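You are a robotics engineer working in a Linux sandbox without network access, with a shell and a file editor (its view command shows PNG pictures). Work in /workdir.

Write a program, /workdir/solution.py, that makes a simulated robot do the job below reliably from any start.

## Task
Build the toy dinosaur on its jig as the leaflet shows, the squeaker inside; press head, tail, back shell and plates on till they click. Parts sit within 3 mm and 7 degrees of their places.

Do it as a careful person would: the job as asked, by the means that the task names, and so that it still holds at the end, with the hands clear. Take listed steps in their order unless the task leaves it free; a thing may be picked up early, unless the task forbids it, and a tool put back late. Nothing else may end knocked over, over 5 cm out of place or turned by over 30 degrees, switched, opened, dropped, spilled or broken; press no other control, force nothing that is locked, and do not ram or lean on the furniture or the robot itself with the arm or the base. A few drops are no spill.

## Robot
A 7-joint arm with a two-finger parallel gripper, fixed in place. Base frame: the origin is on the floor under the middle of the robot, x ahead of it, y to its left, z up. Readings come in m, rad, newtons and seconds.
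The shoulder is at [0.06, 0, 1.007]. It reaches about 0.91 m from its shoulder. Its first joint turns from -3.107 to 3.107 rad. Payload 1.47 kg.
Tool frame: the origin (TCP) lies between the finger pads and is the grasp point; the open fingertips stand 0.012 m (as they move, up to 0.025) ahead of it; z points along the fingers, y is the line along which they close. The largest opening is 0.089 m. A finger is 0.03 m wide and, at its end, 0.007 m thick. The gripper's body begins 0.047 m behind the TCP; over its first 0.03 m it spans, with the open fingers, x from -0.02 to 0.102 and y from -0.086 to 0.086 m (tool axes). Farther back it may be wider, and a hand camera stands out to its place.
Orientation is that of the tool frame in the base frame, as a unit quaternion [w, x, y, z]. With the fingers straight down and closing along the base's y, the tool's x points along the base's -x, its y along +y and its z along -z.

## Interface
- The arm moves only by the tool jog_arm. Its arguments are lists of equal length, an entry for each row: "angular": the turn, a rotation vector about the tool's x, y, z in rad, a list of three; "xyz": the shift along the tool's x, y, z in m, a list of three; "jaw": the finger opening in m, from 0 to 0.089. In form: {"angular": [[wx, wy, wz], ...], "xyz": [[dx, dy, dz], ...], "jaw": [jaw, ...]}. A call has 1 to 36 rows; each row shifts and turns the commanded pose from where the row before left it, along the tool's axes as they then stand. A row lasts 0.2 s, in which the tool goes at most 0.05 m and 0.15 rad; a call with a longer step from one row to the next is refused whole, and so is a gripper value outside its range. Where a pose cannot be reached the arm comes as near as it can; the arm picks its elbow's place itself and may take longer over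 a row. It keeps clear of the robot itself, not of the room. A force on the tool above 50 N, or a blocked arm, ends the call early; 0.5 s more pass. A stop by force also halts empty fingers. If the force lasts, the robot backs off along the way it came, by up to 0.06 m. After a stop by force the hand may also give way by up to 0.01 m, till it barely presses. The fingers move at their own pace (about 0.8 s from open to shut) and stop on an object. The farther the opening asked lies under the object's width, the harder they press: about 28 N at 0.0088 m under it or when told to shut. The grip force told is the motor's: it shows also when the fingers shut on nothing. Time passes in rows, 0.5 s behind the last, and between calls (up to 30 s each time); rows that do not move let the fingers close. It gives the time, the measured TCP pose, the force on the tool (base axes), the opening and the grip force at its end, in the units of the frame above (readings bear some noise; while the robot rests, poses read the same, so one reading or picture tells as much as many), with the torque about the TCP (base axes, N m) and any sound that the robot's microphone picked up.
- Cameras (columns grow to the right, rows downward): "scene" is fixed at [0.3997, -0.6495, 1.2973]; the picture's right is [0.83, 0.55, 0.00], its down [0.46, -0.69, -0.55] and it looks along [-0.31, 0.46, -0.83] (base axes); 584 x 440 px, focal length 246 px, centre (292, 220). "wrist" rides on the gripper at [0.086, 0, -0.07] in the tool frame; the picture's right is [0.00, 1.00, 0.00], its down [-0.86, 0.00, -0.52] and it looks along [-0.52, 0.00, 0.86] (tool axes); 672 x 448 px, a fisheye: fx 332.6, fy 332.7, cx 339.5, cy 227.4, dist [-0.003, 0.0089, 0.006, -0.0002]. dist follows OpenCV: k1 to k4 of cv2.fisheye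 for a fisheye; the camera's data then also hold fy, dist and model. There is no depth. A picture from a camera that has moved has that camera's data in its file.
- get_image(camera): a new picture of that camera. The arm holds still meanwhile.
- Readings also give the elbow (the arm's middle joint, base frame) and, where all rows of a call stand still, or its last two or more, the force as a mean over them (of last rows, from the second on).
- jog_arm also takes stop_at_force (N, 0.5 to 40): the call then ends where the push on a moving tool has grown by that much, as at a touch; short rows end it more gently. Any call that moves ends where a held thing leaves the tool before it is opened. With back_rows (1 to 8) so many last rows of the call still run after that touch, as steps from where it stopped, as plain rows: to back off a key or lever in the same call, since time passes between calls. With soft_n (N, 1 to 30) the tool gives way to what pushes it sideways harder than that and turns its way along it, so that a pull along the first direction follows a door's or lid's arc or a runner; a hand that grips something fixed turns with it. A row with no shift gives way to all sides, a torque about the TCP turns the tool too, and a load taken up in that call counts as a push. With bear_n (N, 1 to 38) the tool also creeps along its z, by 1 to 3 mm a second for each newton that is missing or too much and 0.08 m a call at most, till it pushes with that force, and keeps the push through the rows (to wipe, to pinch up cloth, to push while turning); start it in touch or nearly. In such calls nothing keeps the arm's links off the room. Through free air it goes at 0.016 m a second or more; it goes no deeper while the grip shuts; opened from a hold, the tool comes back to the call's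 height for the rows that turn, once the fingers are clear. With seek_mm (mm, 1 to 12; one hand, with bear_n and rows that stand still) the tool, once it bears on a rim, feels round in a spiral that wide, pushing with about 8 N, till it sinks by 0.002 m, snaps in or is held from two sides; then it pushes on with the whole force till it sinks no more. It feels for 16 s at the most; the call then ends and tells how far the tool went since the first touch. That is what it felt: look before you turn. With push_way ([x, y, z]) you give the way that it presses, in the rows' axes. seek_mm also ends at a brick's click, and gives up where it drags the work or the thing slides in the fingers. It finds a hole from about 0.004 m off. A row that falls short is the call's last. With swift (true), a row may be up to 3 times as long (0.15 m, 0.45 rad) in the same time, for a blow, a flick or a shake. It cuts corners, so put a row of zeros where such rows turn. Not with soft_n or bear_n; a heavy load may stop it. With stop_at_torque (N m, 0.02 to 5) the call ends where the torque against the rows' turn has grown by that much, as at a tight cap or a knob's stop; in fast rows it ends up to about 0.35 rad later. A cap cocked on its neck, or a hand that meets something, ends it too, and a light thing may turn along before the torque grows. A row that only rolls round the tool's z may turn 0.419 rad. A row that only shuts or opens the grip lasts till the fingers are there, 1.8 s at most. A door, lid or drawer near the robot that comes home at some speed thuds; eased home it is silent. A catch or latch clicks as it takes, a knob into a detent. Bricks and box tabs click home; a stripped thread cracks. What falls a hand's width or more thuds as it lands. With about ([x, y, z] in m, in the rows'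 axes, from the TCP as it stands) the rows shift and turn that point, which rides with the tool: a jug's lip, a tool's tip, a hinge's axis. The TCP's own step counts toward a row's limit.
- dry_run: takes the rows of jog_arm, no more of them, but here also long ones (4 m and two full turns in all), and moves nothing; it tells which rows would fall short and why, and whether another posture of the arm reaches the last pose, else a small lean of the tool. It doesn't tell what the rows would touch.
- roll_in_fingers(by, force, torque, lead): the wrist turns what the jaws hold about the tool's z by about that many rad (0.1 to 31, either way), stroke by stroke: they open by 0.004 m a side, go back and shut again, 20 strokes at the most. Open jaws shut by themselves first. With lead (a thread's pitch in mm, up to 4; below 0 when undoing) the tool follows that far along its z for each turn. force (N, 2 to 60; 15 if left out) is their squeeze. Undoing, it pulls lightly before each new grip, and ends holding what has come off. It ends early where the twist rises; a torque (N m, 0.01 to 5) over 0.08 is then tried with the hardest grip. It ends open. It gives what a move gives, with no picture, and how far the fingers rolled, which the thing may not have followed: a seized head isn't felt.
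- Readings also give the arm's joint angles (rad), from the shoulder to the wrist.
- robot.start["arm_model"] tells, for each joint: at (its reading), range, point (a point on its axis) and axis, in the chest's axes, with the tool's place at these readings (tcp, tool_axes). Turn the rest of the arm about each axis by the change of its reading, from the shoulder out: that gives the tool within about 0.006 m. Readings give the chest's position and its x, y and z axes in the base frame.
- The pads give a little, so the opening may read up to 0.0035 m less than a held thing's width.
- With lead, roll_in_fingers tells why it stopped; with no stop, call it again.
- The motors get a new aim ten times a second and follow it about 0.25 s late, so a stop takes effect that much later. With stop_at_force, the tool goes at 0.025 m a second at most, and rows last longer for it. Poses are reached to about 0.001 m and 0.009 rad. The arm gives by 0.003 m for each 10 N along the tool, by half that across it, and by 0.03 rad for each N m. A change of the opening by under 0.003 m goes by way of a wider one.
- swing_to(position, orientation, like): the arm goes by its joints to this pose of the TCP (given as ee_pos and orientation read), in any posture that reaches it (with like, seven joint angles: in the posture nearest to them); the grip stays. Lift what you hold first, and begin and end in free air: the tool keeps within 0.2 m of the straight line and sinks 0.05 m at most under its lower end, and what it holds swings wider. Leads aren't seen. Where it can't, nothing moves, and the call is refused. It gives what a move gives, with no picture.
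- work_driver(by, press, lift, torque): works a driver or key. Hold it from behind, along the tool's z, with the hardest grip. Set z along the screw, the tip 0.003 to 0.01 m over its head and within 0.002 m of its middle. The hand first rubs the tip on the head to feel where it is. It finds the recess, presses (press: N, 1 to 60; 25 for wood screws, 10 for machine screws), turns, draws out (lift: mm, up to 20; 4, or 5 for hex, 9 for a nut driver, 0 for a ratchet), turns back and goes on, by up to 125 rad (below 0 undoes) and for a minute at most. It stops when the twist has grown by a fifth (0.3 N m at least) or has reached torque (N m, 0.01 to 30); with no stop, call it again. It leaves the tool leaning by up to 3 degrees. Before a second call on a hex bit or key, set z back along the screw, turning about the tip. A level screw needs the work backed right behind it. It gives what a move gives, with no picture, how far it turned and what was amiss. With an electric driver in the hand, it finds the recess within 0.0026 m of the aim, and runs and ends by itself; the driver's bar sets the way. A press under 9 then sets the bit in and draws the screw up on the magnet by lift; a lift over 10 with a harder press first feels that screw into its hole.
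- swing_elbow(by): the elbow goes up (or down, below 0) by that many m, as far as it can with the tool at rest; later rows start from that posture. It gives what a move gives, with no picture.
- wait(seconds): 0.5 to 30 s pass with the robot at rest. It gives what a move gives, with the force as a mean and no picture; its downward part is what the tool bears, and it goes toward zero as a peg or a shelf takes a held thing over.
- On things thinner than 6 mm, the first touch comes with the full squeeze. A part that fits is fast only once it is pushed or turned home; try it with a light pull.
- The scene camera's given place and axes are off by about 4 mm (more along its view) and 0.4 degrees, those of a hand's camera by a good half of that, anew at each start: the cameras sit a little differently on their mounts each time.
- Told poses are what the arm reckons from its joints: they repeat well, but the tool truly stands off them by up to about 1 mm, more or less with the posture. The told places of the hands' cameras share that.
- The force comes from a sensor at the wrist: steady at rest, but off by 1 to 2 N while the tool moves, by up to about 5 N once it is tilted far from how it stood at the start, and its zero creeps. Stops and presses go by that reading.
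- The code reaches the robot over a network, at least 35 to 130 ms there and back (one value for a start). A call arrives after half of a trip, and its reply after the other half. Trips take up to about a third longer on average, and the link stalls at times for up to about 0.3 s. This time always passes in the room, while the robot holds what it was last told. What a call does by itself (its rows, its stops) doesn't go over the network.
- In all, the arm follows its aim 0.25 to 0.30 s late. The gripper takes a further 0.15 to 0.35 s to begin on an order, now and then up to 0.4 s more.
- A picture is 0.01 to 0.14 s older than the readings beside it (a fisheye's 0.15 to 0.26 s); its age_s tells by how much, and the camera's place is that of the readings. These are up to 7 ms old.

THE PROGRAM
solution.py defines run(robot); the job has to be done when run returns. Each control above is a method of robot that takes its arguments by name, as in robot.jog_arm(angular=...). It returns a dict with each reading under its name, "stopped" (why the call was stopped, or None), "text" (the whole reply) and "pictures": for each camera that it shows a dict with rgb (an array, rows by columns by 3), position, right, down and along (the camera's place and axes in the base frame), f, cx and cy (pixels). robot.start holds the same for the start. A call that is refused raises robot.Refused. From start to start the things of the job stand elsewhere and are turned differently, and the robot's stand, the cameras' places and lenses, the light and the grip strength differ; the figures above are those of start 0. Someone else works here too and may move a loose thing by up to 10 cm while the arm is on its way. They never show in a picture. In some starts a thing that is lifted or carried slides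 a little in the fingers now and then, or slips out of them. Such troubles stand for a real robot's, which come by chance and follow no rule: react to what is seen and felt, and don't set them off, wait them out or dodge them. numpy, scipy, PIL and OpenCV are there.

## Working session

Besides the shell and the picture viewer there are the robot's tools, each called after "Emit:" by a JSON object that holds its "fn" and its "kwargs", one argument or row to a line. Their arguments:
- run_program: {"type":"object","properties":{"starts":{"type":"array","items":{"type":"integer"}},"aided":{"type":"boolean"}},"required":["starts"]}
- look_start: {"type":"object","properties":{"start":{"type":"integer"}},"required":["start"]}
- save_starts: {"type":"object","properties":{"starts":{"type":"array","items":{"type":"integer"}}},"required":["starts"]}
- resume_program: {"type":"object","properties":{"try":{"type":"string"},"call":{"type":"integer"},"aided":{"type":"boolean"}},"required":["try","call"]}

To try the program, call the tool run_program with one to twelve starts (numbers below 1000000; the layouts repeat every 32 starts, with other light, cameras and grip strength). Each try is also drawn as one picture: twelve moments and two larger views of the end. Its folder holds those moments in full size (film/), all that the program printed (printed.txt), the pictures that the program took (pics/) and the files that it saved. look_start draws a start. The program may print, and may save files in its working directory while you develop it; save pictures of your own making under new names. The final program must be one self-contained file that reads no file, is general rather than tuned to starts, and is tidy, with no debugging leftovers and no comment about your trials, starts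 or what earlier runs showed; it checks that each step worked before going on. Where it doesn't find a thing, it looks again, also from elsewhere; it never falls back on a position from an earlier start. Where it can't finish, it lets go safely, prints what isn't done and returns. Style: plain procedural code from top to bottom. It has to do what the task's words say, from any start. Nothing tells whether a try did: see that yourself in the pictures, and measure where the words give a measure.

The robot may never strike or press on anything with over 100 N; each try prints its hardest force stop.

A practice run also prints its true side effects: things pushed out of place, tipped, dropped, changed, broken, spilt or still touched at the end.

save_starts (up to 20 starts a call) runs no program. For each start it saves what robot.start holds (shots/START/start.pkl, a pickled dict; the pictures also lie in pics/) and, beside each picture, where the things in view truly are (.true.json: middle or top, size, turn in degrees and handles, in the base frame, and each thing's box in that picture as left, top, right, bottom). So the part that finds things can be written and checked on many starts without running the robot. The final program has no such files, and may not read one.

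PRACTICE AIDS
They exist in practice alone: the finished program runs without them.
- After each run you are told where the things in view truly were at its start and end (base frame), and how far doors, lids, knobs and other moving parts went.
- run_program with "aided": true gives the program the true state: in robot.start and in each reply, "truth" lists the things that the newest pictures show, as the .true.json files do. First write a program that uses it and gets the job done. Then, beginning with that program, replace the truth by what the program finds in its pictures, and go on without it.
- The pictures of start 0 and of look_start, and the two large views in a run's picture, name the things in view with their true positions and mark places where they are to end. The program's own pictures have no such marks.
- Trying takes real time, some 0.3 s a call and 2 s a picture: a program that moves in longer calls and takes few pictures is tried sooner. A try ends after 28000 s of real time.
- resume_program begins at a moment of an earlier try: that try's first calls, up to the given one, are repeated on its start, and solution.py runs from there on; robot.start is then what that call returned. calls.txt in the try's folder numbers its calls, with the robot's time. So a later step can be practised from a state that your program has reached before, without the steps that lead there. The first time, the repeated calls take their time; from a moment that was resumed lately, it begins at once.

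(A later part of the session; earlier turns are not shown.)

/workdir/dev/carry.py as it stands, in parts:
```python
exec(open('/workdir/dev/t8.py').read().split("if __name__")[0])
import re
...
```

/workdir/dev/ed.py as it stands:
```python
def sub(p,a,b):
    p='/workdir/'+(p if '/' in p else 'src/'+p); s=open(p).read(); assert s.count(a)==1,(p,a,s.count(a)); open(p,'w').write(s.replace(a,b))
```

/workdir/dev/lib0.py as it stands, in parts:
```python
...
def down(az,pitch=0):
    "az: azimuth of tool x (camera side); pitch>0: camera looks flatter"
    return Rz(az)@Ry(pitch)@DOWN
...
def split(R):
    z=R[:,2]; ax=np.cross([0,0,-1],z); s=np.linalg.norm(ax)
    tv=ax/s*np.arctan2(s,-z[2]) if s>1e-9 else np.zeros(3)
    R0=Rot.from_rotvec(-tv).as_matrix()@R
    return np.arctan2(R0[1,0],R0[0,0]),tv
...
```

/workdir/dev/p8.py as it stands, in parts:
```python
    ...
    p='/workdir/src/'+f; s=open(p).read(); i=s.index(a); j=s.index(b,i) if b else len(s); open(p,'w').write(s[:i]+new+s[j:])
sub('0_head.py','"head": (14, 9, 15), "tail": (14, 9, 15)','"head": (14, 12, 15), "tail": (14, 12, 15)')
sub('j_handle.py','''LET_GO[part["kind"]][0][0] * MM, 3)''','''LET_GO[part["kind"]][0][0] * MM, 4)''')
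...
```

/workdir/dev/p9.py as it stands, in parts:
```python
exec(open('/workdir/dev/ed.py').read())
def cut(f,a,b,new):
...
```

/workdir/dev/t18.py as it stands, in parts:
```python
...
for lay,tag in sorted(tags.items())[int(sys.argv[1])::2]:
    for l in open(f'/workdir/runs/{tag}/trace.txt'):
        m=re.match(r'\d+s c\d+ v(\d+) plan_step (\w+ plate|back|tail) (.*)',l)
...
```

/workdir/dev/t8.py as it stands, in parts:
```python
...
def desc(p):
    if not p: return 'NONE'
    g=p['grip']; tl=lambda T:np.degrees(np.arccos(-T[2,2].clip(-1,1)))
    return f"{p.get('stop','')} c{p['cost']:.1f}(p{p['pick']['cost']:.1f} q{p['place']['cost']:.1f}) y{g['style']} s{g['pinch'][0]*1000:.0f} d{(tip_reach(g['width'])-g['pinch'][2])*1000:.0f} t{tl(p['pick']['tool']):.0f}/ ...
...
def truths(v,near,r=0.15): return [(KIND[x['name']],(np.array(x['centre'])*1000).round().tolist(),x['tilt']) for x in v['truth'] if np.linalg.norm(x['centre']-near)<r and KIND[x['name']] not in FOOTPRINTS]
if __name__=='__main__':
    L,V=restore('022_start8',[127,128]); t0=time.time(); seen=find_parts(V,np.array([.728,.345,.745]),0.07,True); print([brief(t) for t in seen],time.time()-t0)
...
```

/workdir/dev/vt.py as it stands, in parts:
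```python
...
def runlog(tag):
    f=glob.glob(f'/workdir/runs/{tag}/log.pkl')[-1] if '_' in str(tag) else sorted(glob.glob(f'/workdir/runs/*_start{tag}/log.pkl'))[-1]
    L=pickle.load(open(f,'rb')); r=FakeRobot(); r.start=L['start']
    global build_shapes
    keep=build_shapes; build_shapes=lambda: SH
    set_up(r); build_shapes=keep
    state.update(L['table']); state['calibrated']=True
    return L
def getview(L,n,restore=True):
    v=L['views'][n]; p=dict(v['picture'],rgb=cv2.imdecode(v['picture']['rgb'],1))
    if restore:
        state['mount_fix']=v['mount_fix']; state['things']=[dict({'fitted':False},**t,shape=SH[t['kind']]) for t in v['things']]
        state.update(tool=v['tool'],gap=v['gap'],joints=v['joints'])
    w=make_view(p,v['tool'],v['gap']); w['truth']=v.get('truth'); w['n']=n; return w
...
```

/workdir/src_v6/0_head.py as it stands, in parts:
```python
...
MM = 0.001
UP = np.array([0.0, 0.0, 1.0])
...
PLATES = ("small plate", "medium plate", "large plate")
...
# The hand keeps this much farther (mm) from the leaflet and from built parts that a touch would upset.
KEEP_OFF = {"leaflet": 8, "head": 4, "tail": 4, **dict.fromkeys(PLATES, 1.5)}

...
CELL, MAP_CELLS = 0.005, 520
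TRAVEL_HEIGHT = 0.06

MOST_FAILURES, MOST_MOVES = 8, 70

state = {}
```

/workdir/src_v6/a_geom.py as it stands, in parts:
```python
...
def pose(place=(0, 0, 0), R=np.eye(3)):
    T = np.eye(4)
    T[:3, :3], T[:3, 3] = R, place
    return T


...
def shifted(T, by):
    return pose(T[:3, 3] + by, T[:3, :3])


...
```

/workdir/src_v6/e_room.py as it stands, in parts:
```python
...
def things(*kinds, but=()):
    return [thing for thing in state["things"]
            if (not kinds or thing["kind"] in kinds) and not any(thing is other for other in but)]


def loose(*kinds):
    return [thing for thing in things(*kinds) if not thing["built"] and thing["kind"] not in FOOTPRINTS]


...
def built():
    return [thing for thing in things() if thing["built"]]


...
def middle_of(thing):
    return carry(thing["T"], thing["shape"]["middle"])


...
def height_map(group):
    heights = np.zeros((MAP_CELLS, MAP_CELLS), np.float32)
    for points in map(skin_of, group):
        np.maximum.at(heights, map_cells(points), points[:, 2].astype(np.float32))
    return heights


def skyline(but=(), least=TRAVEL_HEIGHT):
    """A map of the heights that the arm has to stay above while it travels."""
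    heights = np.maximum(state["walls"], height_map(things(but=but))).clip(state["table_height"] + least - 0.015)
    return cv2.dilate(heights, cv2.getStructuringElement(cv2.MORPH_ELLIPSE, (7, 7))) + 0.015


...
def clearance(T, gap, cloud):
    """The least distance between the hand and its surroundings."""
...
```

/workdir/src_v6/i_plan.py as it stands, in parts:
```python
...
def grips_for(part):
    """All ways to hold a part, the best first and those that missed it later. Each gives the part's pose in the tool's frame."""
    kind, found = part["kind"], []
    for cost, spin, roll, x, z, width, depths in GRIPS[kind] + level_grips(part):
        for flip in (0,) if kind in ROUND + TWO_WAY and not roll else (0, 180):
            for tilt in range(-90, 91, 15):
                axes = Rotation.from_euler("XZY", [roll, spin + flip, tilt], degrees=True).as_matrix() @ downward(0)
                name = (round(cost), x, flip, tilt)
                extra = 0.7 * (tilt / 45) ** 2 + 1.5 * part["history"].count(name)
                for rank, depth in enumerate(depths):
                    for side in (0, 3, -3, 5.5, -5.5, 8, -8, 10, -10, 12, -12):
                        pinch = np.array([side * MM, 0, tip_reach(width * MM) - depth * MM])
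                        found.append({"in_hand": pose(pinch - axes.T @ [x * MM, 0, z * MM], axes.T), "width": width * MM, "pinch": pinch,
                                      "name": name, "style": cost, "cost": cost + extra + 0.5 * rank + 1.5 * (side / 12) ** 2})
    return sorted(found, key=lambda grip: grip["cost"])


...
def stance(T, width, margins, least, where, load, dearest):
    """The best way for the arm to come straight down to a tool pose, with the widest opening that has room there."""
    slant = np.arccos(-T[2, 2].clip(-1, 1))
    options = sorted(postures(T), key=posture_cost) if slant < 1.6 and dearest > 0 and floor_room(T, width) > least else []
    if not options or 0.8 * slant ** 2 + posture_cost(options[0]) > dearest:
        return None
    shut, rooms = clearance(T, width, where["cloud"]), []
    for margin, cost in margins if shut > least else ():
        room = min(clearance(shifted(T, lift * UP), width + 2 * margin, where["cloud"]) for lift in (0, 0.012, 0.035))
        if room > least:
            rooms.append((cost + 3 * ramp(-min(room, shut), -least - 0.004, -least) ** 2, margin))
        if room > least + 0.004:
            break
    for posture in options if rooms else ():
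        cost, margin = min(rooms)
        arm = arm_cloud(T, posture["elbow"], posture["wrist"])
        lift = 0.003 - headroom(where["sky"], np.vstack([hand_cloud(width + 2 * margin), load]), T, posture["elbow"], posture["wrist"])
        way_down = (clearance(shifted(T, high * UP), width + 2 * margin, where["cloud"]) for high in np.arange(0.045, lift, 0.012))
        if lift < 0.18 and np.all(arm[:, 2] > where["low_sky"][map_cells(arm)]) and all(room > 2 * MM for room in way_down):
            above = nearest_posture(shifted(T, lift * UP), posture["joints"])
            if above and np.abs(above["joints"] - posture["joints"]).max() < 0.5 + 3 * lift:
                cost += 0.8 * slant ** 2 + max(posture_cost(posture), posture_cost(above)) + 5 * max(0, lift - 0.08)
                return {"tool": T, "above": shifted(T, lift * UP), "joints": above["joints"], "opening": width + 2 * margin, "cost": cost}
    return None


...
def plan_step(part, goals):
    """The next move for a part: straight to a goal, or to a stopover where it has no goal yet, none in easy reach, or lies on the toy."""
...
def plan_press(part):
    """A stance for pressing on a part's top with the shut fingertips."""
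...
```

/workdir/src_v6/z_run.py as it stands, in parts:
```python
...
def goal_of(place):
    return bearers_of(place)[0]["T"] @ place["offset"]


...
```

```bash
cd /workdir && grep -n -B4 -A40 "plan_step back" runs/040_start445/trace.txt | cut -c1-200 | head -64; sed -n 128,155p runs/040_start437/trace.txt | cut -c1-200
```

```text
90-651s c421 v86 sits squeaker home [0.3 0.4 0.3] 0.0 cs0.98
91-651s c421 v86 sits head home [0.1 0.3 0. ] -0.0 cs0.82
92-651s c421 v86 sits tail home [ 0.5 -0.2  0. ] -1.4 cs0.79
93-658s c427 v88 inspect back [505.3 229.4 767.4] r0.07 -> back [504.4 230.8 766.7] q0.81 L2 h5 views 2
94:658s c427 v88 plan_step back c0.7(p0.1 q0.1) y0 s0 d4 t2/0 m7
95-669s c434 v89 come_down floor 0.0 miss [ 0.9 -0.4  0.6]
96-673s c437 v89 pick_up True gap 58.8/59.0
97-676s c439 v89 STOPPED the held thing left the tool; the commanded pose is now the measured one
98-676s c439 v89 travel FAILED miss 23.7 goal [ 524.  -265.8  868.8] j [-0.5  0.3  0.   1.9  0.   0.9 -0.7] at [-0.5  0.3  0.   1.9 -0.   0.9 -0.6]
99-676s c440 v89 give_up LOST back
100-701s c456 v94 inspect back [ 532.1 -245.   755. ] r0.16 -> None views 3
101-717s c468 v98 overview 
102-738s c474 v100 inspect back [580.4  96.5 765.1] r0.07 -> back [582.3  94.  773.9] q0.87 L15 r3 h11 views 2
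103-748s c480 v102 sits belly home [-0.5 -0.1 -0.1] -0.2 cs0.85
104-748s c480 v102 sits squeaker home [0.1 0.1 0.1] 0.0 cs0.98
105-748s c480 v102 sits head home [-0.2 -0.1  0.1] 0.1 cs0.84
106-748s c480 v102 sits tail home [0.3 0.1 0. ] -1.9 cs0.78
107:748s c480 v102 plan_step back c0.7(p0.1 q0.1) y0 s0 d4 t15/0 m7
108-759s c487 v103 come_down floor 0.0 miss [0.1 0.3 0.6]
109-764s c490 v103 pick_up True gap 58.8/59.0
110-766s c492 v103 STOPPED the held thing left the tool; the commanded pose is now the measured one
111-766s c492 v103 travel FAILED miss 285.4 goal [ 524.  -265.6  868.7] j [-0.5  0.3  0.   1.9  0.   0.9 -0.7] at [-0.   0.5 -0.   1.7  0.   1.1 -0.2]
112-767s c493 v103 give_up LOST back
113-786s c506 v107 inspect back [593.6  -8.6 755. ] r0.16 -> back [579.9 100.2 773.7] q0.92 L16 r3 h11 views 2
114-798s c512 v109 inspect back [579.9 100.2 773.7] r0.07 -> back [578.8 100.1 774.1] q0.75 L17 r-7 h11 views 2
115-809s c518 v111 sits belly home [-0.7 -0.4  0.3] -0.1 cs0.87
116-809s c518 v111 sits squeaker home [0.1 0.7 0.3] 0.0 cs0.98
117-809s c518 v111 sits head home [-0.1  0.2  0.2] 0.1 cs0.85
118-809s c518 v111 sits tail home [ 0.2 -0.6  0.1] -1.6 cs0.75
119:809s c518 v111 plan_step back c0.9(p0.3 q0.1) y0 s0 d4 t17/0 m7
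120-824s c528 v112 pick_up True gap 59.2/59.0
121-827s c532 v113 aim hand q0.51 [-0.   0.2 -0.6] [ 0.7 -0.1 -0.2] goal [-0.1  0.1  0.2]
122-832s c536 v114 aim hand q0.49 [ 0.1  0.2 -0.4] [-0.  -0.1  0. ] goal [-0.2 -0.3  0.2]
123-839s c543 v115 aim hand q0.51 [ 0.2 -0.1  0. ] [ 0.  -0.1 -0. ] goal [ 0.2 -0.3  0.1]
124-846s c550 v116 aim hand q0.51 [ 0.1 -0.2  0. ] [0.1 0.1 0.1] goal [-0.3 -0.   0.1]
125-853s c557 v117 aim hand q0.51 [ 0.   0.2 -0. ] [-0.  -0.1 -0.1] goal [ 0.4 -0.3  0. ]
126-860s c564 v118 aim hand q0.51 [ 0.  -0.  -0.1] [-0.  -0.  -0.3] goal [ 0.3 -0.2 -0. ]
127-867s c571 v119 aim hand q0.52 [-0.  -0.1 -0. ] [0.  0.1 0.2] goal [-0.1 -0.3  0.5]
128-874s c578 v120 aim hand q0.53 [ 0.2  0.  -0.1] [ 0.1 -1.5  0. ] goal [ 0.  -0.1  0.4]
129-881s c585 v121 aim hand q0.52 [-0.3  0.1 -0.4] [0.  1.5 0.1] goal [-0.  -0.   0.2]
130-888s c592 v122 aim hand q0.52 [0.2 0.1 0.2] [ 0.1  0.  -0. ] goal [-0.3 -0.3  0.5]
131-895s c599 v123 aim hand q0.53 [-0.  -0.1  0.1] [ 0.   0.  -0.1] goal [ 0.8 -0.1 -0. ]
132-902s c606 v124 aim hand q0.52 [-0.1  0.1 -0.5] [0.  0.4 0.1] goal [0.7 0.1 0.1]
133-907s c610 v124 set_in FAILED short 13.4 F[-0.5, -0.6, -0.1] 3N:6.5 5N:0.0 3N:6.1 5N:0.2 3N:5.6 5N:0.1 3N:6.1 5N:0.4 3N:5.0 5N:0.1 3N:1.0 5N:1.4 3N:1.8 5N:1.3 3N:0.7 5N:4.9 3N:2.2 5N:4.4 3N:5.6 5N:
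134-907s c610 v124 deliver FAILED gap 59.2
135-913s c617 v126 aim hand q0.46 [ 0.   0.2 -0.3] [-0.2  0.6  0.3] goal [0. 0. 0.]
136-923s c623 v126 give_up set down
137-941s c636 v130 overview 
138-963s c642 v132 inspect back [ 514.1 -196.   763.8] r0.1 -> back [ 523.9 -119.2  761.2] q0.93 L0 h-1 views 2
139-969s c648 v134 sits belly home [-0.8  0.2  0.1] -0.2 cs0.82
140-969s c648 v134 sits squeaker home [ 0.1 -0.   0.1] 0.0 cs0.96
141-969s c648 v134 sits head home [ 0.  -0.3  0.1] 0.1 cs0.90
142-969s c648 v134 sits tail home [ 0.4 -0.2  0.3] -1.4 cs0.78
143:969s c648 v134 plan_step back c0.7(p0.1 q0.1) y0 s0 d4 t0/0 m7
144-976s c652 v135 has_stayed True [-0.  -0.7  1.1]
145-981s c655 v135 come_down floor 0.0 miss [ 0.2 -1.   1.3]
146-985s c658 v135 pick_up True gap 58.3/59.0
147-989s c663 v136 aim hand q0.69 [-0.5 -0.1 -0.6] [-0.1  0.2 -0.4] goal [-0.1 -0.3  0.3]
148-993s c667 v137 aim hand q0.66 [-0.2 -0.1 -0.3] [ 0.1 -0.   0.1] goal [-0.3 -0.2  0.2]
149-996s c669 v137 HEARD snap
150-996s c669 v137 set_in ok short 2.5 F[0.5, -0.6, 0.0] 3N:9.8
151-1006s c679 v139 sits back home [-0.2 -0.   0.5] -0.1 cs0.79
152-1013s c685 v141 inspect small [ 350.3 -248.1  754.5] r0.07 -> small plate [ 349.1 -250.3  754.5] q0.80 L0 h79 views 2
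153-1013s c685 v141 plan_step small plate c0.4(p0.1 q0.2) y0 s0 d5 t15/15 m7
888s c576 v113 sits medium plate home [-0.4 -0.3  0.4] -0.1 cs0.91
896s c582 v115 inspect small [644.1  42.  760.4] r0.07 -> small plate [643.2  41.6 760.3] q0.72 L0 h16 views 2
896s c582 v115 plan_step small plate c0.9(p0.1 q0.4) y0 s-6 d5 t15/15 m7
902s c586 v116 has_stayed True [-0.2  0.3 -1.1]
907s c589 v116 come_down floor 0.0 miss [-0.6 -0.3  0.8]
911s c592 v116 pick_up True gap 9.9/10.0
915s c596 v117 aim hand q0.59 [-0.5 -0.3 -0.7] [-0.5  0.6  0.7] goal [-0.7 -0.3 -0.1]
921s c600 v118 aim hand q0.75 [ 0.6 -0.2 -1. ] [ 0.8 -0.5 -0.1] goal [-0.9 -0.6  0. ]
927s c604 v118 HEARD pop
929s c607 v119 aim hand q0.74 [ 0.5 -0.1 -0.5] [0.3 0.3 0.1] goal [-0.9 -0.4 -0.1]
933s c610 v119 HEARD snap
936s c614 v120 aim hand q0.77 [ 0.1 -0.1 -0.6] [ 0.3 -0.2  0.2] goal [-4.  -7.7  2.8]
944s c621 v121 aim hand q0.66 [ 0.4 -0.1  0.2] [-1.1  1.1 -1.3] goal [-1.3 -2.   0.9]
951s c628 v122 aim hand q0.71 [ 0.1  0.2 -0.3] [0.4 0.1 0.3] goal [-0.6 -0.5  1.3]
958s c635 v123 aim hand q0.65 [-0.1 -0.1  0.1] [-0.2  0.2 -0.2] goal [-0.9 -0.3  1.4]
966s c642 v124 aim hand q0.67 [0.5 0.3 0. ] [ 0.  -0.9  0.3] goal [-0.6  0.4  0.9]
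973s c649 v125 aim hand q0.73 [-0.1 -0.2 -0.6] [-0.  -0.  -0.1] goal [-1.2  0.1  1.4]
980s c656 v126 aim hand q0.69 [0.2 0.1 0. ] [-0.1  0.2 -0.2] goal [-1.4 -0.2  1.4]
987s c663 v127 aim hand q0.70 [ 0.2 -0.2 -0.1] [ 0.3 -0.5  0.1] goal [-1.6 -0.3  1.4]
995s c670 v128 aim hand q0.69 [ 0.5  0.1 -0.7] [ 0.1 -0.2  1.3] goal [-1.5 -0.4  1.3]
1000s c674 v128 set_in FAILED short 17.7 F[-0.4, -0.4, -0.9] 3N:5.8 5N:0.6 3N:3.4 5N:1.8 3N:2.9 5N:1.1 3N:0.5 5N:0.3 3N:0.5 5N:0.3 3N:2.0 5N:0.2 3N:1.6 5N:0.2 3N:1.7 5N:0.3 3N:1.3 5N:0.5 3N:1.6 5N:0.1
1000s c674 v128 deliver FAILED gap 9.9
1001s c675 v128 HEARD pop
1005s c680 v130 aim hand q0.68 [-0.4  0.5  0.3] [-0.1 -0.3  0.1] goal [0. 0. 0.]
1015s c686 v130 give_up set down
1023s c693 v132 inspect small [552.5 377.5 754.5] r0.07 -> small plate [620.2 414.3 747. ] q0.82 L76 h-151 views 2
1032s c699 v134 inspect small [552.5 377.5 754.5] r0.16 -> small plate [620.  414.4 745.3] q0.81 L75 h-152 views 2
1041s c705 v136 inspect small [620.  414.4 745.3] r0.07 -> small plate [619.6 414.1 747. ] q0.80 L76 h-150 views 2
```

```bash
cd /workdir && sed -n 1,180p src/b_shapes.py
```

```text
# ---------------------------------------------------------------- shapes of the parts (built in mm, kept in m)

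def loft(sections, caps=(True, True)):
    """A solid skinned over closed sections with equal numbers of corners."""
    sections = np.asarray(sections, float)
    count, n = sections.shape[:2]
    points, faces = list(sections.reshape(-1, 3)), []
    for i in range(count - 1):
        for j in range(n):
            a, b = i * n + j, i * n + (j + 1) % n
            faces += [(a, b, b + n), (a, b + n, a + n)]
    if caps[0]:
        faces += [(len(points), (j + 1) % n, j) for j in range(n)]
        points.append(sections[0].mean(0))
    if caps[1]:
        faces += [(len(points), (count - 1) * n + j, (count - 1) * n + (j + 1) % n) for j in range(n)]
        points.append(sections[-1].mean(0))
    return np.array(points), np.array(faces)


def oval(a, b, z, x=0.0, y=0.0, n=24, power=2.0):
    t = (np.arange(n) + 0.5) * 2 * np.pi / n
    c, s = np.cos(t), np.sin(t)
    grow = 1 + np.pi ** 2 / (3 * n ** 2)
    return np.column_stack([x + grow * a * np.sign(c) * np.abs(c) ** (2 / power),
                            y + grow * b * np.sign(s) * np.abs(s) ** (2 / power), np.full(n, z)])


def oblong(a, b, z, x=0.0, y=0.0):
    return np.array([[x + a, y - b, z], [x + a, y + b, z], [x - a, y + b, z], [x - a, y - b, z]], float)


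def turned(profile, x=0.0, y=0.0, n=24, caps=(True, True)):
    return loft([oval(r, r, z, x, y, n) for r, z in profile], caps)


def tube(stations, power):
    """A solid along x from stations of (x, half width, lowest z, highest z)."""
    return loft([oval(w, (high - low) / 2, x, 0, (high + low) / 2, 20, power)[:, [2, 0, 1]]
                 for x, w, low, high in stations])


def block(a, b, low, high, x=0.0, y=0.0):
    return loft([oblong(a, b, low, x, y), oblong(a, b, high, x, y)])


def surface_points(triangles, spacing):
    found = []
    for a, b, c in triangles:
        m, n = (int(np.ceil(np.linalg.norm(side) / (0.7 * spacing))) + 1 for side in (b - a, c - a))
        u, v = np.meshgrid(np.linspace(0, 1, max(m, n)), np.linspace(0, 1, max(m, n)))
        inside = u + v <= 1.0001
        found.append(a + u[inside, None] * (b - a) + v[inside, None] * (c - a))
    found = np.concatenate(found)
    return found[np.unique(np.round(found / spacing), axis=0, return_index=True)[1]]


def make_shape(colour, solids, marks=(), blinds=(), crease=1.2, spacing=2.0):
    """Joins solids, marks (closed lines on an upward face) and blinds (solids that only hide) into one shape."""
    points, edges, sides, triangles = [], [], [], []
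    for corners, faces in solids:
        base = len(points)
        points += list(corners)
        triangles.append(corners[faces])
        a, b, c = triangles[-1].transpose(1, 0, 2)
        owners = {}
        for face, normal in zip(faces + base, unit(np.cross(b - a, c - a))):
            for edge in zip(face, np.roll(face, 1)):
                owners.setdefault(tuple(sorted(edge)), []).append(normal)
        edges += [edge for edge, pair in owners.items() if len(pair) == 2]
        sides += [pair for pair in owners.values() if len(pair) == 2]
    sharp = [np.dot(*pair) < np.cos(crease) for pair in sides]
    for line in marks:
        base = len(points)
        points += list(np.asarray(line, float))
        edges += [(base + j, base + (j + 1) % len(line)) for j in range(len(line))]
        sides += [[UP, UP]] * len(line)
        sharp += [True] * len(line)
    body = surface_points(np.concatenate(triangles), spacing) * MM
    triangles = np.concatenate(triangles + [corners[faces] for corners, faces in blinds])
    points, skin = np.array(points) * MM, surface_points(triangles, spacing) * MM
    low, high = points.min(0), points.max(0)
    axis = np.argmax(high - low)
    cuts = np.linspace(low[axis], high[axis], 5 if high[axis] - low[axis] > 0.06 else 3)
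    slabs = [body[(body[:, axis] > a - spacing * MM) & (body[:, axis] < b + spacing * MM)] for a, b in zip(cuts, cuts[1:])]
    return {"colour": colour, "points": points, "edges": np.array(edges), "sides": np.array(sides),
            "sharp": np.array(sharp), "triangles": triangles * MM, "skin": skin, "middle": (low + high) / 2,
            "radius": np.linalg.norm(high - low) / 2, "slabs": [slab[ConvexHull(slab).vertices] for slab in slabs]}


def jig_shape():
    rings = [turned([(15.35, 14), (15.35, 20), (15, 20), (12.65, 18.6), (12.65, 14)], x, y, 28, (False, False))
             for x, y in LEG_SPOTS]
    marks = [oval(r, r, 14.05, x, y, 28) for x, y in LEG_SPOTS for r in (15.5, 12.5)]
    marks.append([(72.7, 5.1, 14.1), (80.7, 0, 14.1), (72.7, -5.1, 14.1)])
    return make_shape(None, [block(95, 55, 0, 14)] + rings, marks, spacing=3)


def belly_wall(side):
    """One of the two walls between the belly shell's hollow and its outside."""
    sections = []
    for z, a, b in ((22, 60.65, 29.2), (27.3, 63, 29.7), (32.7, 63.95, 29.75), (38, 64.5, 29.8)):
        t = np.linspace(np.arcsin((10 / b) ** 1.4), np.pi - np.arcsin((8.5 / b) ** 1.4), 21)
        line = np.column_stack([a * np.sign(np.cos(t)) * np.abs(np.cos(t)) ** (1 / 1.4), b * np.sin(t) ** (1 / 1.4)])
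        line = np.vstack([line, [(-48.2, 8.5), (-48.2, 20), (48.2, 20), (48.2, 10)]])
        sections.append(np.column_stack([line * [1, side], np.full(25, z)])[::side])
    points, faces = loft(sections, (False, False))
    top = np.array([(24, 0, 23), (23, 10, 22), (22, 20, 21)] + [(23 - (i >= 10), i, i + 1) for i in range(20)])
    return points, np.vstack([faces, 75 + (top if side > 0 else (24 - top)[:, ::-1])])


def belly_shape():
    hull = [oval(a, b, z, n=40, power=2.8) for z, a, b in ((8.3, 49.1, 22), (13, 54.7, 26.6), (17, 58.2, 27.85), (22, 60.65, 29.2))]
    solids = [loft(hull, (True, False)), belly_wall(1), belly_wall(-1),
              turned([(15.55, 22), (15.55, 26.85), (13.25, 25), (13.25, 22)], caps=(False, False))]
    solids += [turned([(r, 22), (r, 33), (r - 1, 35.9)], x, 0, 12, (False, True)) for x, r in ((POST_X, 3.4), (-POST_X, 4.5))]
    solids += [turned([(2.9, 0), (4, 1.4), (4, 10)], x, y, 10, (True, False)) for x, y in LEG_SPOTS]
    floor = loft([oval(60, 29, z, power=2.8) for z in (21.8, 21.9)], (False, True))
    return make_shape("cream", solids, [[(19.2, 5, 22.2), (27.1, 0, 22.2), (19.2, -5, 22.2)]], [floor], spacing=2.5)


def back_shape():
    dome = ((6, 64.4, 29.75), (12.4, 64.05, 29.8), (18.8, 62.4, 28.8), (25.2, 59.2, 27.05), (30.5, 54.2, 24.05),
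            (34.7, 48, 20.25), (37.9, 42.3, 16), (40.5, 31, 12), (42, 18.3, 6), (42.3, 12, 2))
    marks = [[(s * (x - a), -2.65, inner), (s * (x + a), -2.65, outer), (s * (x + a), 2.65, outer), (s * (x - a), 2.65, inner)]
             for x, a, inner, outer, signs in ((0, 6.3, 42.2, 42.2, (1,)), (23.1, 5.2, 41.9, 41.2, (1, -1)),
                                               (44.3, 4.2, 38.9, 34.8, (1, -1))) for s in signs]
    underside = [block(47, 1.5, 0, 6, 0, y) for y in (17.8, -17.8)] + [block(16, 16, 5.8, 6)]
    return make_shape("teal", [loft([oval(a, b, z, n=40, power=2.76) for z, a, b in dome])] + underside, marks, spacing=2.5)


def hub(bore):
    return turned([(bore, 0), (9.55, 0), (9.55, 15), (bore, 15), (bore, 0)], caps=(False, False))


def head_shape():
    stations = ((7, 5.7, 0.4, 14.1), (12, 8.2, 0, 14.8), (22, 9.15, 0, 14.8), (32, 9.4, 0, 15.9), (40, 10.4, 0, 21.3),
                (48, 12.65, 0, 26.5), (52.7, 13.7, 0, 29.9), (66, 13.25, 0, 26), (74, 11.1, 0.9, 20.3),
                (80, 8.75, 1.6, 15.7), (82.9, 5.7, 2.9, 12.7))
    return make_shape("teal", [hub(3.5), tube(stations, 2.9)], crease=1.3)


def tail_shape():
    stations = ((7, 5.5, 0, 13.7), (12, 7.4, 0.2, 14.45), (25, 7.7, 0.5, 14.5), (40, 7.5, 0.8, 14.85), (50, 7.15, 2, 15.8),
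                (60, 6.1, 4.6, 17.1), (70, 4.8, 9.7, 19.5), (80, 2.2, 15.6, 24), (88.3, 1, 20, 26))
    spikes = []
    for foot, point in (((62.8, 3.2, 16.6), (64.8, 8.7, 25.5)), ((74.5, 2.6, 19.8), (77, 8.7, 29.5))):
        for side in (1, -1):
            a, b = np.multiply(foot, [1, side, 1]), np.multiply(point, [1, side, 1])
            corners, faces = turned([(2.3, 0), (0.7, np.linalg.norm(b - a))], n=8)
            spikes.append((corners @ turn(shortest_turn(UP, unit(b - a))).T + a, faces))
    return make_shape("teal", [hub(4.5), tube(stations, 3.0)], blinds=spikes, crease=1.3)


def plate_shape(tab, foot, width, height):
    blade = height - 10
    levels = ((tab - 1.4, 1.1, 0), (tab, 2.5, 1.5), (tab, 2.5, 10.1), (foot, 4.9, 10.1), (width, 4.9, 10 + 0.4 * blade),
              (0.74 * width, 4.35, 10 + 0.66 * blade), (0.85, 1.3, height))
    return make_shape("red", [loft([oblong(*level) for level in levels])], crease=0.5, spacing=1.5)


def build_shapes():
    leg = ((11, 0), (11.95, 1.5), (11.9, 8), (11.2, 14), (10.85, 20), (11.05, 28), (5.7, 28), (4.1, 26.3), (4.1, 14))
    squeaker = turned([(12.1, 0), (13.05, 1), (13.05, 23.9), (12, 25)], n=28)
    rim = [oval(a, b, z, n=56, power=14) for a, b, z in ((148, 88, 0), (155, 95, 14), (149, 89, 14), (141, 81, 4))]
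    slots = [oblong(a, 2.95, 18.05, x, RAIL_Y) for _, x, a in RAIL_SLOTS]
    sheet = loft([oblong(211, 1.5, 0), oblong(211, 1.5, 262, 0, 151)])
    strut = loft([oblong(211, 90, 0, 0, 103), oblong(211, 1, 250, 0, 150)])
    return {
        "jig": jig_shape(), "belly": belly_shape(), "back": back_shape(), "head": head_shape(), "tail": tail_shape(),
        "leg": make_shape("teal", [turned(leg, n=28)], crease=0.6),
        "squeaker": make_shape("black", [squeaker], [oval(9.55, 9.55, 25.15), oval(2.3, 2.3, 25.15, n=12)], crease=1.3),
        "small plate": plate_shape(4, 4.7, 7.9, 29), "medium plate": plate_shape(5, 6, 9.6, 36),
        "large plate": plate_shape(6, 6.9, 11.1, 43),
        "tray": make_shape("yellow", [loft(rim)], crease=3, spacing=4),
        "board": make_shape(None, [block(100, 85, 0, 6), block(95.2, 11.1, 6.1, 18, 0, RAIL_Y)], slots, spacing=4),
        "leaflet": make_shape(None, [sheet], blinds=[strut], spacing=12),
    }
```

```bash
cd /workdir && sed -n 155,230p runs/040_start446/trace.txt | cut -c1-170; grep -n "skyline(" src/*.py | cut -c1-170
```

```text
1337s c696 v159 aim hand q0.64 [-0.2  0.3  0.2] [0.  0.5 0.1] goal [ 0.   0.2 -0.1]
1341s c699 v159 set_in ok short 0.4 F[0.5, -0.3, 0.4] 3N:4.7 5N:3.7
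1352s c709 v161 sits leg home [ 0.2 -0.2 -0. ] 0.0 cs0.75
1416s c721 v165 inspect leg [601.2 -57.  783.6] r0.07 -> leg [658.4  25.3 752. ] q0.76 L1 h134 views 4
1416s c721 v165 plan_step leg c5.3(p0.2 q2.5) y0 s-12 d3 t15/15 m7
1458s c728 v166 come_down floor 0.0 miss [-0.  -0.5 -0.3]
1462s c731 v166 pick_up True gap 21.3/22.5
1468s c735 v167 aim hand q0.52 [-2.2  0.4 -0.3] [-0.1  0.6  0. ] goal [ 0.4  0.4 -0.1]
1474s c739 v168 aim hand q0.65 [ 0.2  0.3 -0.3] [-0.1 -0.4  0.1] goal [-0.2  0.2  0.3]
1477s c741 v168 set_in ok short -0.3 F[-0.3, -0.2, 0.5] 3N:10.5
1488s c751 v170 sits leg home [0.3 0.6 0.2] 0.0 cs0.71
1494s c757 v172 sits leg home [-0.6  1.6  0.1] 0.0 cs0.78
1494s c757 v172 sits leg home [-1.5 -0.9  0.1] 0.0 cs0.77
1494s c757 v172 sits leg home [0.1 0.3 0.1] 0.0 cs0.72
1494s c757 v172 sits leg home [ 0.1 -0.9 -0.2] 0.0 cs0.71
1501s c763 v174 inspect belly [552.5 -54.4 758.4] r0.07 -> belly [552.9 -54.4 758.8] q0.72 L0 h4 views 2
1501s c763 v174 plan_step belly c0.3(p0.1 q0.1) y0 s0 d9 t15/15 m7
1537s c773 v175 pick_up True gap 58.5/58.6
1542s c777 v176 locate FAILED jig
1542s c777 v176 aim hand q0.62 [ 0.5  0.5 -0.1] [ 0.1  0.1 -0.1] goal None
1542s c777 v176 deliver FAILED gap 58.5
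1546s c782 v178 aim hand q0.63 [-0.6 -0.1 -0.5] [ 0.2 -0.  -0.2] goal [0. 0. 0.]
1556s c788 v178 give_up set down
1568s c801 v182 overview 
1599s c807 v184 inspect belly [444.1 -79.8 763.4] r0.1 -> belly [527.1 -51.5 758.8] q0.74 L0 h-0 views 2
1612s c813 v186 sits leg home [0.1 0.9 0.4] 0.0 cs0.81
1612s c813 v186 sits leg near [ 2.3 -0.   0.3] 0.0 cs0.91
1618s c819 v188 sits leg home [-0.6  0.9  0.7] 0.0 cs0.90
1618s c819 v188 sits leg home [ 0.1 -0.2 -0.1] 0.0 cs0.73
1618s c819 v188 sits leg home [-1.   0.  -0.3] 0.0 cs0.89
1618s c819 v188 plan_step belly c0.3(p0.1 q0.1) y0 s0 d9 t15/15 m7
1632s c830 v189 pick_up True gap 58.5/58.6
1636s c834 v190 locate FAILED jig
1636s c834 v190 aim hand q0.60 [0.7 0.6 0.1] [ 0.1  0.4 -0.2] goal None
1636s c834 v190 deliver FAILED gap 58.5
1642s c840 v192 aim hand q0.62 [-1.1 -0.2 -0.5] [ 0.2 -0.1  0.1] goal [0. 0. 0.]
1651s c846 v192 give_up set down
1663s c859 v196 overview 
1689s c865 v198 inspect belly [443.6 -79.2 763.4] r0.1 -> belly [512.7 -77.8 758.8] q0.72 L0 h0 views 2
1701s c871 v200 sits leg home [-1.4  1.7  0.3] 0.0 cs0.76
1701s c871 v200 sits leg home [-0.9 -0.7  0.4] 0.0 cs0.80
1701s c871 v200 sits leg home [0.1 0.1 0.3] 0.0 cs0.66
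1701s c871 v200 sits leg home [ 0.1  0.1 -0.1] 0.0 cs0.84
1701s c871 v200 plan_step belly c0.3(p0.1 q0.1) y0 s0 d9 t15/15 m7
1713s c881 v201 pick_up True gap 58.5/58.6
1718s c886 v202 locate FAILED jig
1718s c886 v202 aim hand q0.61 [0.5 0.7 0.1] [ 0.1  0.2 -0.2] goal None
1718s c886 v202 deliver FAILED gap 58.5
1723s c891 v204 aim hand q0.62 [-0.8  0.2 -0.7] [ 0.  -0.1  0.1] goal [0. 0. 0.]
1732s c897 v204 give_up set down
1744s c910 v208 overview 
1744s c910 v208 END cpu 1169.903319337 MB 378 [('leg', 1), ('leg', 1), ('leg', 1), ('belly', 5.25), ('head', 1), ('back', 1)]
src/e_room.py:90:def skyline(but=(), least=TRAVEL_HEIGHT):
src/f_motion.py:137:    sky, cloud, (T, elbow, wrist) = skyline(but=[state["held"]]), carried_cloud(), arm_at(state["joints"])
src/f_motion.py:152:    sky, cloud = skyline(but=[state["held"]]), carried_cloud()
src/f_motion.py:172:    sky, cloud, out = skyline(but=[state["held"]]), carried_cloud(), bearing(point)
src/i_plan.py:56:    return {"cloud": surroundings(point, [part]), "sky": skyline([part] * held), "low_sky": skyline([part], least=0.015),
src/i_plan.py:162:    heights, grid = skyline([part], least=0.015) - state["table_height"], map_points(z=state["table_height"])
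```

```bash
cd /workdir && cat > /tmp/e1.py <<'E'
exec(open('/workdir/dev/ed.py').read())
sub('0_head.py','**dict.fromkeys(PLATES, 1.5)}','**dict.fromkeys(PLATES, 3)}')
sub('0_head.py','TRAVEL_HEIGHT = 0.06\n','TRAVEL_HEIGHT = 0.06\nSAG = 0.015\n')
sub('e_room.py','''def skyline(but=(), least=TRAVEL_HEIGHT):
    """A map of the heights that the arm has to stay above while it travels."""
    heights = np.maximum(state["walls"], height_map(things(but=but))).clip(state["table_height"] + least - 0.015)
    return cv2.dilate(heights, cv2.getStructuringElement(cv2.MORPH_ELLIPSE, (7, 7))) + 0.015
''','''def skyline(but=(), least=TRAVEL_HEIGHT, over_toy=0.0):
    """A map of the heights that the arm has to stay above."""
    heights = np.max([state["walls"], height_map(things(but=but)), height_map(built()) + over_toy], 0)
    heights = heights.clip(state["table_height"] + least - 0.015)
    return cv2.dilate(heights, cv2.getStructuringElement(cv2.MORPH_ELLIPSE, (7, 7))) + 0.015


def travel_sky(held):
    """The skyline for travelling. It is higher over the toy with a part in the hand, since that may slide down."""
    return skyline([held], over_toy=SAG * (held is not None))
''')
s=open('/workdir/src/f_motion.py').read().replace('skyline(but=[state["held"]])','travel_sky(state["held"])'); open('/workdir/src/f_motion.py','w').write(s)
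sub('i_plan.py','''"sky": skyline([part] * held), "low_sky": skyline([part], least=0.015),
            "free"''','''"sky": travel_sky(part if held else None),
            "low_sky": skyline([part], least=0.015), "free"''')
sub('i_plan.py','''    shut, rooms = clearance(T, width, where["cloud"]), []
''','''    shut, rooms = min(clearance(shifted(T, lift * UP), width, where["cloud"]) for lift in (0, 0.007, 0.014)), []
''')
sub('i_plan.py','''                        found.append({"in_hand": pose(pinch - axes.T @ [x * MM, 0, z * MM], axes.T), "width": width * MM, "pinch": pinch,
                                      "name": name, "style": cost, "cost": cost + extra + 0.5 * rank + 1.5 * (side / 12) ** 2})
''','''                        off_centre = 1.5 * (side / 12) ** 2 + 0.8 * (side < 0 and kind in PLATES)
                        found.append({"in_hand": pose(pinch - axes.T @ [x * MM, 0, z * MM], axes.T), "width": width * MM, "pinch": pinch,
                                      "name": name, "style": cost, "cost": cost + extra + 0.5 * rank + off_centre})
''')
E
python3 /tmp/e1.py && cat > dev/t26.py <<'E'
exec(open('/workdir/dev/t8.py').read().split("if __name__")[0])
import re
tags=sorted(f.split('/')[-2] for k in sys.argv[2].split(',') for f in glob.glob(f'/workdir/runs/{k}_start*/trace.txt'))
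for tag in tags[int(sys.argv[1])::2]:
    L=runlog(tag)
    for l in open(f'/workdir/runs/{tag}/trace.txt'):
        m=re.match(r'\d+s c\d+ v(\d+) plan_step (\w+ plate) (.*)',l)
        if not m or int(m.group(1))>=len(L['views']): continue
        for p in state['places']: p['part']=None
        getview(L,int(m.group(1)))
        for t in things(): t.setdefault('history',())
        for t in built():
            p=min((p for p in state['places'] if p['kind']==t['kind'] and not p['part']),key=lambda p:0 if t['kind'] not in PLATES+('leg',) else np.linalg.norm((things(p['on'])[0]['T']@p['offset'])[:3,3]-t['T'][:3,3])); p['part']=t
        c=loose(m.group(2)); e=[p for p in state['places'] if not p['part']]
        if not c or not e or e[0]['kind']!=m.group(2): continue
        part=min(c,key=lambda t:np.linalg.norm((middle_of(t)-state['tool'][:3,3])[:2])); t0=time.time()
        print(tag[-3:],len(e),re.sub(r'\(.*\)','',m.group(3).split(' m')[0]),'|',re.sub(r'\(p[\d.]+ ','(',desc(plan_step(part,[goal_of(e[0])]))),f'{time.time()-t0:.0f}s',flush=True)
E
export OMP_NUM_THREADS=1; (timeout 560 python3 dev/t26.py 0 040 > /tmp/o0 2>&1 & timeout 560 python3 dev/t26.py 1 040 > /tmp/o1 2>&1; wait); cat /tmp/o0 /tmp/o1
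```

```text
437 5 c0.7 y0 s-6 d5 t15/15 |  c0.8(q0.2) y0 s0 d4 t15/15 m7 1s
437 4 c0.5 y0 s6 d7 t0/0 |  c0.8(q0.3) y0 s6 d7 t15/15 m7 1s
437 3 c0.6 y0 s6 d9 t0/0 |  c0.9(q0.1) y0 s8 d9 t0/0 m7 1s
437 2 STAGE-slot c11.5 y2.5 s-8 d4 t45/45 | slot c12.2(q1.1) y2.5 s-8 d4 t45/45 m7 5s
437 2 c1.7 y0 s-8 d5 t0/0 |  c1.8(q0.3) y0 s8 d5 t0/0 m7 2s
437 1 c0.9 y0 s-6 d5 t15/15 |  c1.5(q0.5) y0 s10 d5 t0/0 m7 3s
439 5 c10.0 y0 s-6 d4 t48/45 |  c10.8(q1.4) y0 s-6 d4 t48/45 m7 3s
439 4 c0.8 y0 s6 d7 t0/0 |  c0.8(q0.1) y0 s8 d7 t0/0 m7 1s
439 3 c1.0 y0 s6 d6 t0/0 |  c1.2(q0.0) y0 s8 d6 t0/0 m7 1s
439 2 c0.7 y0 s8 d7 t0/0 |  c0.9(q0.3) y0 s8 d7 t0/0 m7 1s
439 1 c1.1 y0 s8 d5 t15/15 |  c1.3(q0.2) y0 s10 d5 t0/0 m7 2s
439 1 STAGE-lying c18.8 y2.5 s0 d2 t0/0 | lying c18.7(q0.2) y2.5 s0 d2 t0/0 m7 9s
439 1 STAGE-asitis c23.8 y2.5 s0 d2 t0/0 | as it is c23.8(q0.2) y2.5 s0 d2 t0/0 m7 11s
439 1 STAGE-slot c14.4 y2.5 s-12 d2 t60/30 | slot c14.2(q1.1) y2.5 s-12 d2 t60/30 m7 8s
439 1 c2.0 y0 s-8 d2 t2/0 |  c2.5(q0.0) y0 s10 d2 t2/0 m7 3s
441 5 c1.0 y0 s0 d5 t30/30 |  c0.9(q0.4) y0 s0 d5 t30/30 m7 0s
441 4 c0.8 y0 s-6 d7 t15/15 |  c1.0(q0.2) y0 s8 d7 t0/0 m7 2s
441 3 c0.9 y0 s-6 d9 t0/0 |  c1.0(q0.1) y0 s8 d9 t0/0 m7 1s
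441 2 c6.6 y0 s3 d3 t45/45 |  c7.3(q4.0) y0 s6 d3 t45/45 m7 7s
441 1 c1.0 y0 s8 d5 t15/15 |  c1.2(q0.2) y0 s10 d5 t0/0 m7 3s
443 5 c4.3 y2.5 s-3 d2 t14/15 |  c4.3(q1.2) y2.5 s0 d2 t14/15 m7 5s
443 4 c0.6 y0 s6 d7 t0/0 |  c0.9(q0.5) y0 s6 d7 t15/15 m7 1s
443 3 c1.0 y0 s6 d6 t0/0 |  c1.2(q0.0) y0 s8 d6 t0/0 m7 1s
443 2 c0.8 y0 s-6 d7 t0/0 |  c0.9(q0.2) y0 s8 d7 t0/0 m7 2s
443 1 c1.1 y0 s-8 d5 t0/0 |  c1.3(q0.2) y0 s10 d5 t0/0 m7 8s
445 5 c0.4 y0 s0 d5 t15/15 |  c0.3(q0.2) y0 s0 d5 t15/15 m7 1s
445 4 c0.6 y0 s-6 d7 t0/0 |  c0.9(q0.2) y0 s8 d7 t0/0 m7 2s
445 3 c0.8 y0 s-6 d9 t0/0 |  c0.8(q0.1) y0 s8 d9 t0/0 m7 1s
445 2 STAGE-lying c24.5 y6 s0 d3 t0/0 | lying c24.4(q0.5) y6 s0 d3 t0/0 m7 9s
445 2 STAGE-slot c12.2 y2.5 s-12 d2 t60/30 | slot c12.9(q0.3) y2.5 s-12 d2 t60/30 m7 10s
445 2 c1.5 y0 s-8 d5 t0/0 |  c1.9(q0.1) y0 s10 d5 t0/0 m7 4s
445 1 c8.2 y0 s8 d4 t30/30 | slot c9.3(q1.5) y0 s-10 d5 t45/45 m7 13s
447 5 c0.3 y0 s0 d5 t15/15 |  c0.2(q0.1) y0 s0 d5 t15/15 m7 0s
447 4 c8.2 y0 s-8 d3 t45/45 |  c9.1(q1.8) y0 s-6 d5 t45/45 m7 7s
447 3 c0.8 y0 s6 d9 t0/0 |  c0.9(q0.0) y0 s8 d9 t0/0 m7 1s
447 2 c0.8 y0 s-8 d7 t0/0 |  c1.4(q0.2) y0 s10 d7 t15/15 m7 8s
447 1 c1.0 y0 s-8 d5 t0/0 |  c1.3(q0.3) y0 s10 d5 t0/0 m7 3s
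438 5 c1.7 y0 s8 d5 t15/15 |  c1.6(q0.8) y0 s8 d5 t15/15 m7 2s
438 4 c1.9 y0 s-3 d3 t15/15 |  c2.7(q1.0) y0 s3 d3 t30/30 m7 5s
438 3 c0.8 y0 s-6 d9 t0/0 |  c1.8(q0.2) y0 s-8 d9 t0/0 m7 2s
438 2 c0.7 y0 s-8 d7 t0/0 |  c1.8(q0.3) y0 s-8 d7 t0/0 m7 3s
438 1 c1.0 y0 s-8 d5 t0/0 |  c2.0(q0.1) y0 s-10 d5 t0/0 m7 5s
440 5 c1.6 y0 s-8 d5 t15/15 |  c1.9(q0.2) y0 s0 d5 t15/15 m7 2s
440 4 c0.6 y0 s6 d7 t0/0 |  c0.7(q0.0) y0 s8 d7 t0/0 m7 1s
440 3 c0.7 y0 s6 d9 t0/0 |  c0.9(q0.1) y0 s8 d9 t0/0 m7 0s
440 2 STAGE-slot c7.4 y0 s-8 d5 t45/45 | slot c8.1(q1.0) y0 s-8 d5 t45/45 m7 8s
440 2 c1.3 y0 s8 d7 t0/0 |  c1.6(q0.4) y0 s8 d5 t0/0 m7 1s
440 1 c6.5 y0 s12 d5 t30/30 | slot c7.5(q1.0) y0 s-10 d5 t30/30 m7 8s
442 5 c10.6 y2.5 s12 d2 t0/90 |  c10.5(q2.5) y2.5 s12 d2 t0/90 m7 4s
442 4 c0.6 y0 s-6 d7 t0/0 |  c1.5(q0.1) y0 s-8 d7 t0/0 m7 3s
442 3 c0.6 y0 s-6 d9 t0/0 |  c1.6(q0.3) y0 s-6 d9 t0/0 m7 1s
442 2 c0.8 y0 s-8 d7 t0/0 |  c2.0(q0.5) y0 s-8 d7 t0/0 m7 5s
442 1 c1.7 y0 s-10 d5 t15/15 |  c2.6(q0.1) y0 s-12 d5 t15/15 m7 9s
444 5 c8.1 y2.5 s-12 d4 t45/45 |  c8.6(q2.9) y2.5 s3 d2 t30/30 m7 4s
444 4 STAGE-lying c19.0 y2.5 s0 d2 t0/0 | lying c19.0(q0.5) y2.5 s0 d2 t0/0 m7 9s
444 4 STAGE-slot c12.3 y2.5 s-12 d2 t60/30 | slot c13.0(q0.4) y2.5 s-12 d2 t60/30 m7 9s
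444 4 c1.1 y0 s-6 d5 t1/0 |  c2.0(q0.0) y0 s-8 d5 t1/0 m7 5s
444 3 c0.6 y0 s-6 d9 t0/0 |  c1.6(q0.1) y0 s-8 d9 t0/0 m7 2s
444 2 c2.1 y0 s-10 d5 t14/15 |  c2.9(q0.2) y0 s-10 d5 t14/15 m7 5s
444 1 c3.5 y0 s-6 d4 t30/30 |  c5.2(q1.2) y0 s-8 d2 t30/30 m7 8s
```

```bash
cd /workdir && cat > dev/t27.py <<'E'
exec(open('/workdir/dev/t8.py').read().split("if __name__")[0])
tags=sorted(f.split('/')[-2] for k in sys.argv[2].split(',') for f in glob.glob(f'/workdir/runs/{k}_start*/trace.txt') if 'built' in open(f.replace('trace','printed')).read())
for tag in tags[int(sys.argv[1])::2]:
    L=runlog(tag); getview(L,len(L['views'])-1); out=[]
    for ko in (1.5,3):
        for k in PLATES: KEEP_OFF[k]=ko
        for t in things(*PLATES):
            t0=time.time(); p=plan_press(t); out.append('NONE' if not p else f"{p['cost']:.1f}/{np.degrees(np.arccos(-p['tool'][2,2].clip(-1,1))):.0f}")
        out.append('|')
    print(tag[-3:],[t['kind'][0] for t in things(*PLATES)],*out,flush=True)
E
export OMP_NUM_THREADS=1; (timeout 560 python3 dev/t27.py 0 038 > /tmp/o0 2>&1 & timeout 560 python3 dev/t27.py 1 038 > /tmp/o1 2>&1; wait); cat /tmp/o0 /tmp/o1; grep -h " press " runs/03[4-8]*/trace.txt runs/040*/trace.txt | awk '{print $5,$6,$7}' | sed 's/ [0-9]N.*//' | sort | uniq -c
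```

```text
426 ['s', 'm', 'l', 'm', 's'] 0.2/0 0.1/0 0.0/0 0.1/0 0.1/0 | 1.2/0 0.1/0 0.0/0 0.1/0 0.1/0 |
428 ['s', 's', 'm', 'l', 'm', 's'] NONE 0.9/0 0.0/0 0.1/0 0.1/0 0.1/0 | NONE 1.3/0 0.1/0 0.1/0 0.1/0 0.6/0 |
430 ['l', 'l', 's', 'm', 'l', 'm', 's'] NONE NONE 1.3/0 0.0/0 0.1/0 0.1/0 0.1/0 | NONE NONE 1.6/0 0.3/0 0.1/0 0.1/0 0.3/0 |
432 ['s', 'm', 'l', 'm', 's'] 0.1/0 0.1/0 0.0/0 0.0/0 0.1/0 | 0.2/0 0.1/0 0.0/0 0.1/0 0.6/0 |
434 ['s', 'm', 'l', 'm', 's'] 0.1/0 0.1/0 0.0/0 0.0/0 0.1/0 | 0.4/0 0.1/0 0.0/0 0.1/0 0.5/0 |
436 ['s', 'm', 'l', 'm', 's'] 0.1/0 0.1/0 0.1/0 0.5/0 0.3/0 | 0.7/0 0.1/0 0.1/0 0.7/0 1.2/0 |
427 ['s', 'm', 'l', 'm', 's'] 0.1/0 0.0/0 0.0/0 0.2/0 0.1/0 | 0.5/0 0.1/0 0.0/0 0.1/0 0.6/0 |
429 ['s', 'm', 'l', 'm', 's'] 0.1/0 0.1/0 0.0/0 0.0/0 0.1/0 | 0.4/0 0.1/0 0.0/0 0.1/0 0.7/0 |
431 ['s', 'm', 'l', 'm', 's'] 0.1/0 0.1/0 0.1/0 0.1/0 1.4/0 | 0.3/0 0.1/0 0.1/0 0.0/0 0.3/0 |
433 ['s', 'm', 'l', 'm', 's'] 1.0/0 0.0/0 0.1/0 0.1/0 0.1/0 | 1.3/0 0.5/0 0.1/0 0.1/0 0.8/0 |
435 ['s', 'm', 'l', 'm', 's'] 1.3/0 0.2/0 0.1/0 0.1/0 0.1/0 | 1.7/0 0.4/0 0.1/0 0.1/0 0.8/0 |
      1 head False
     43 head True
      2 large plate False
      2 medium plate False
      3 medium plate True
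      3 small plate False
      2 small plate True
     43 tail True
```

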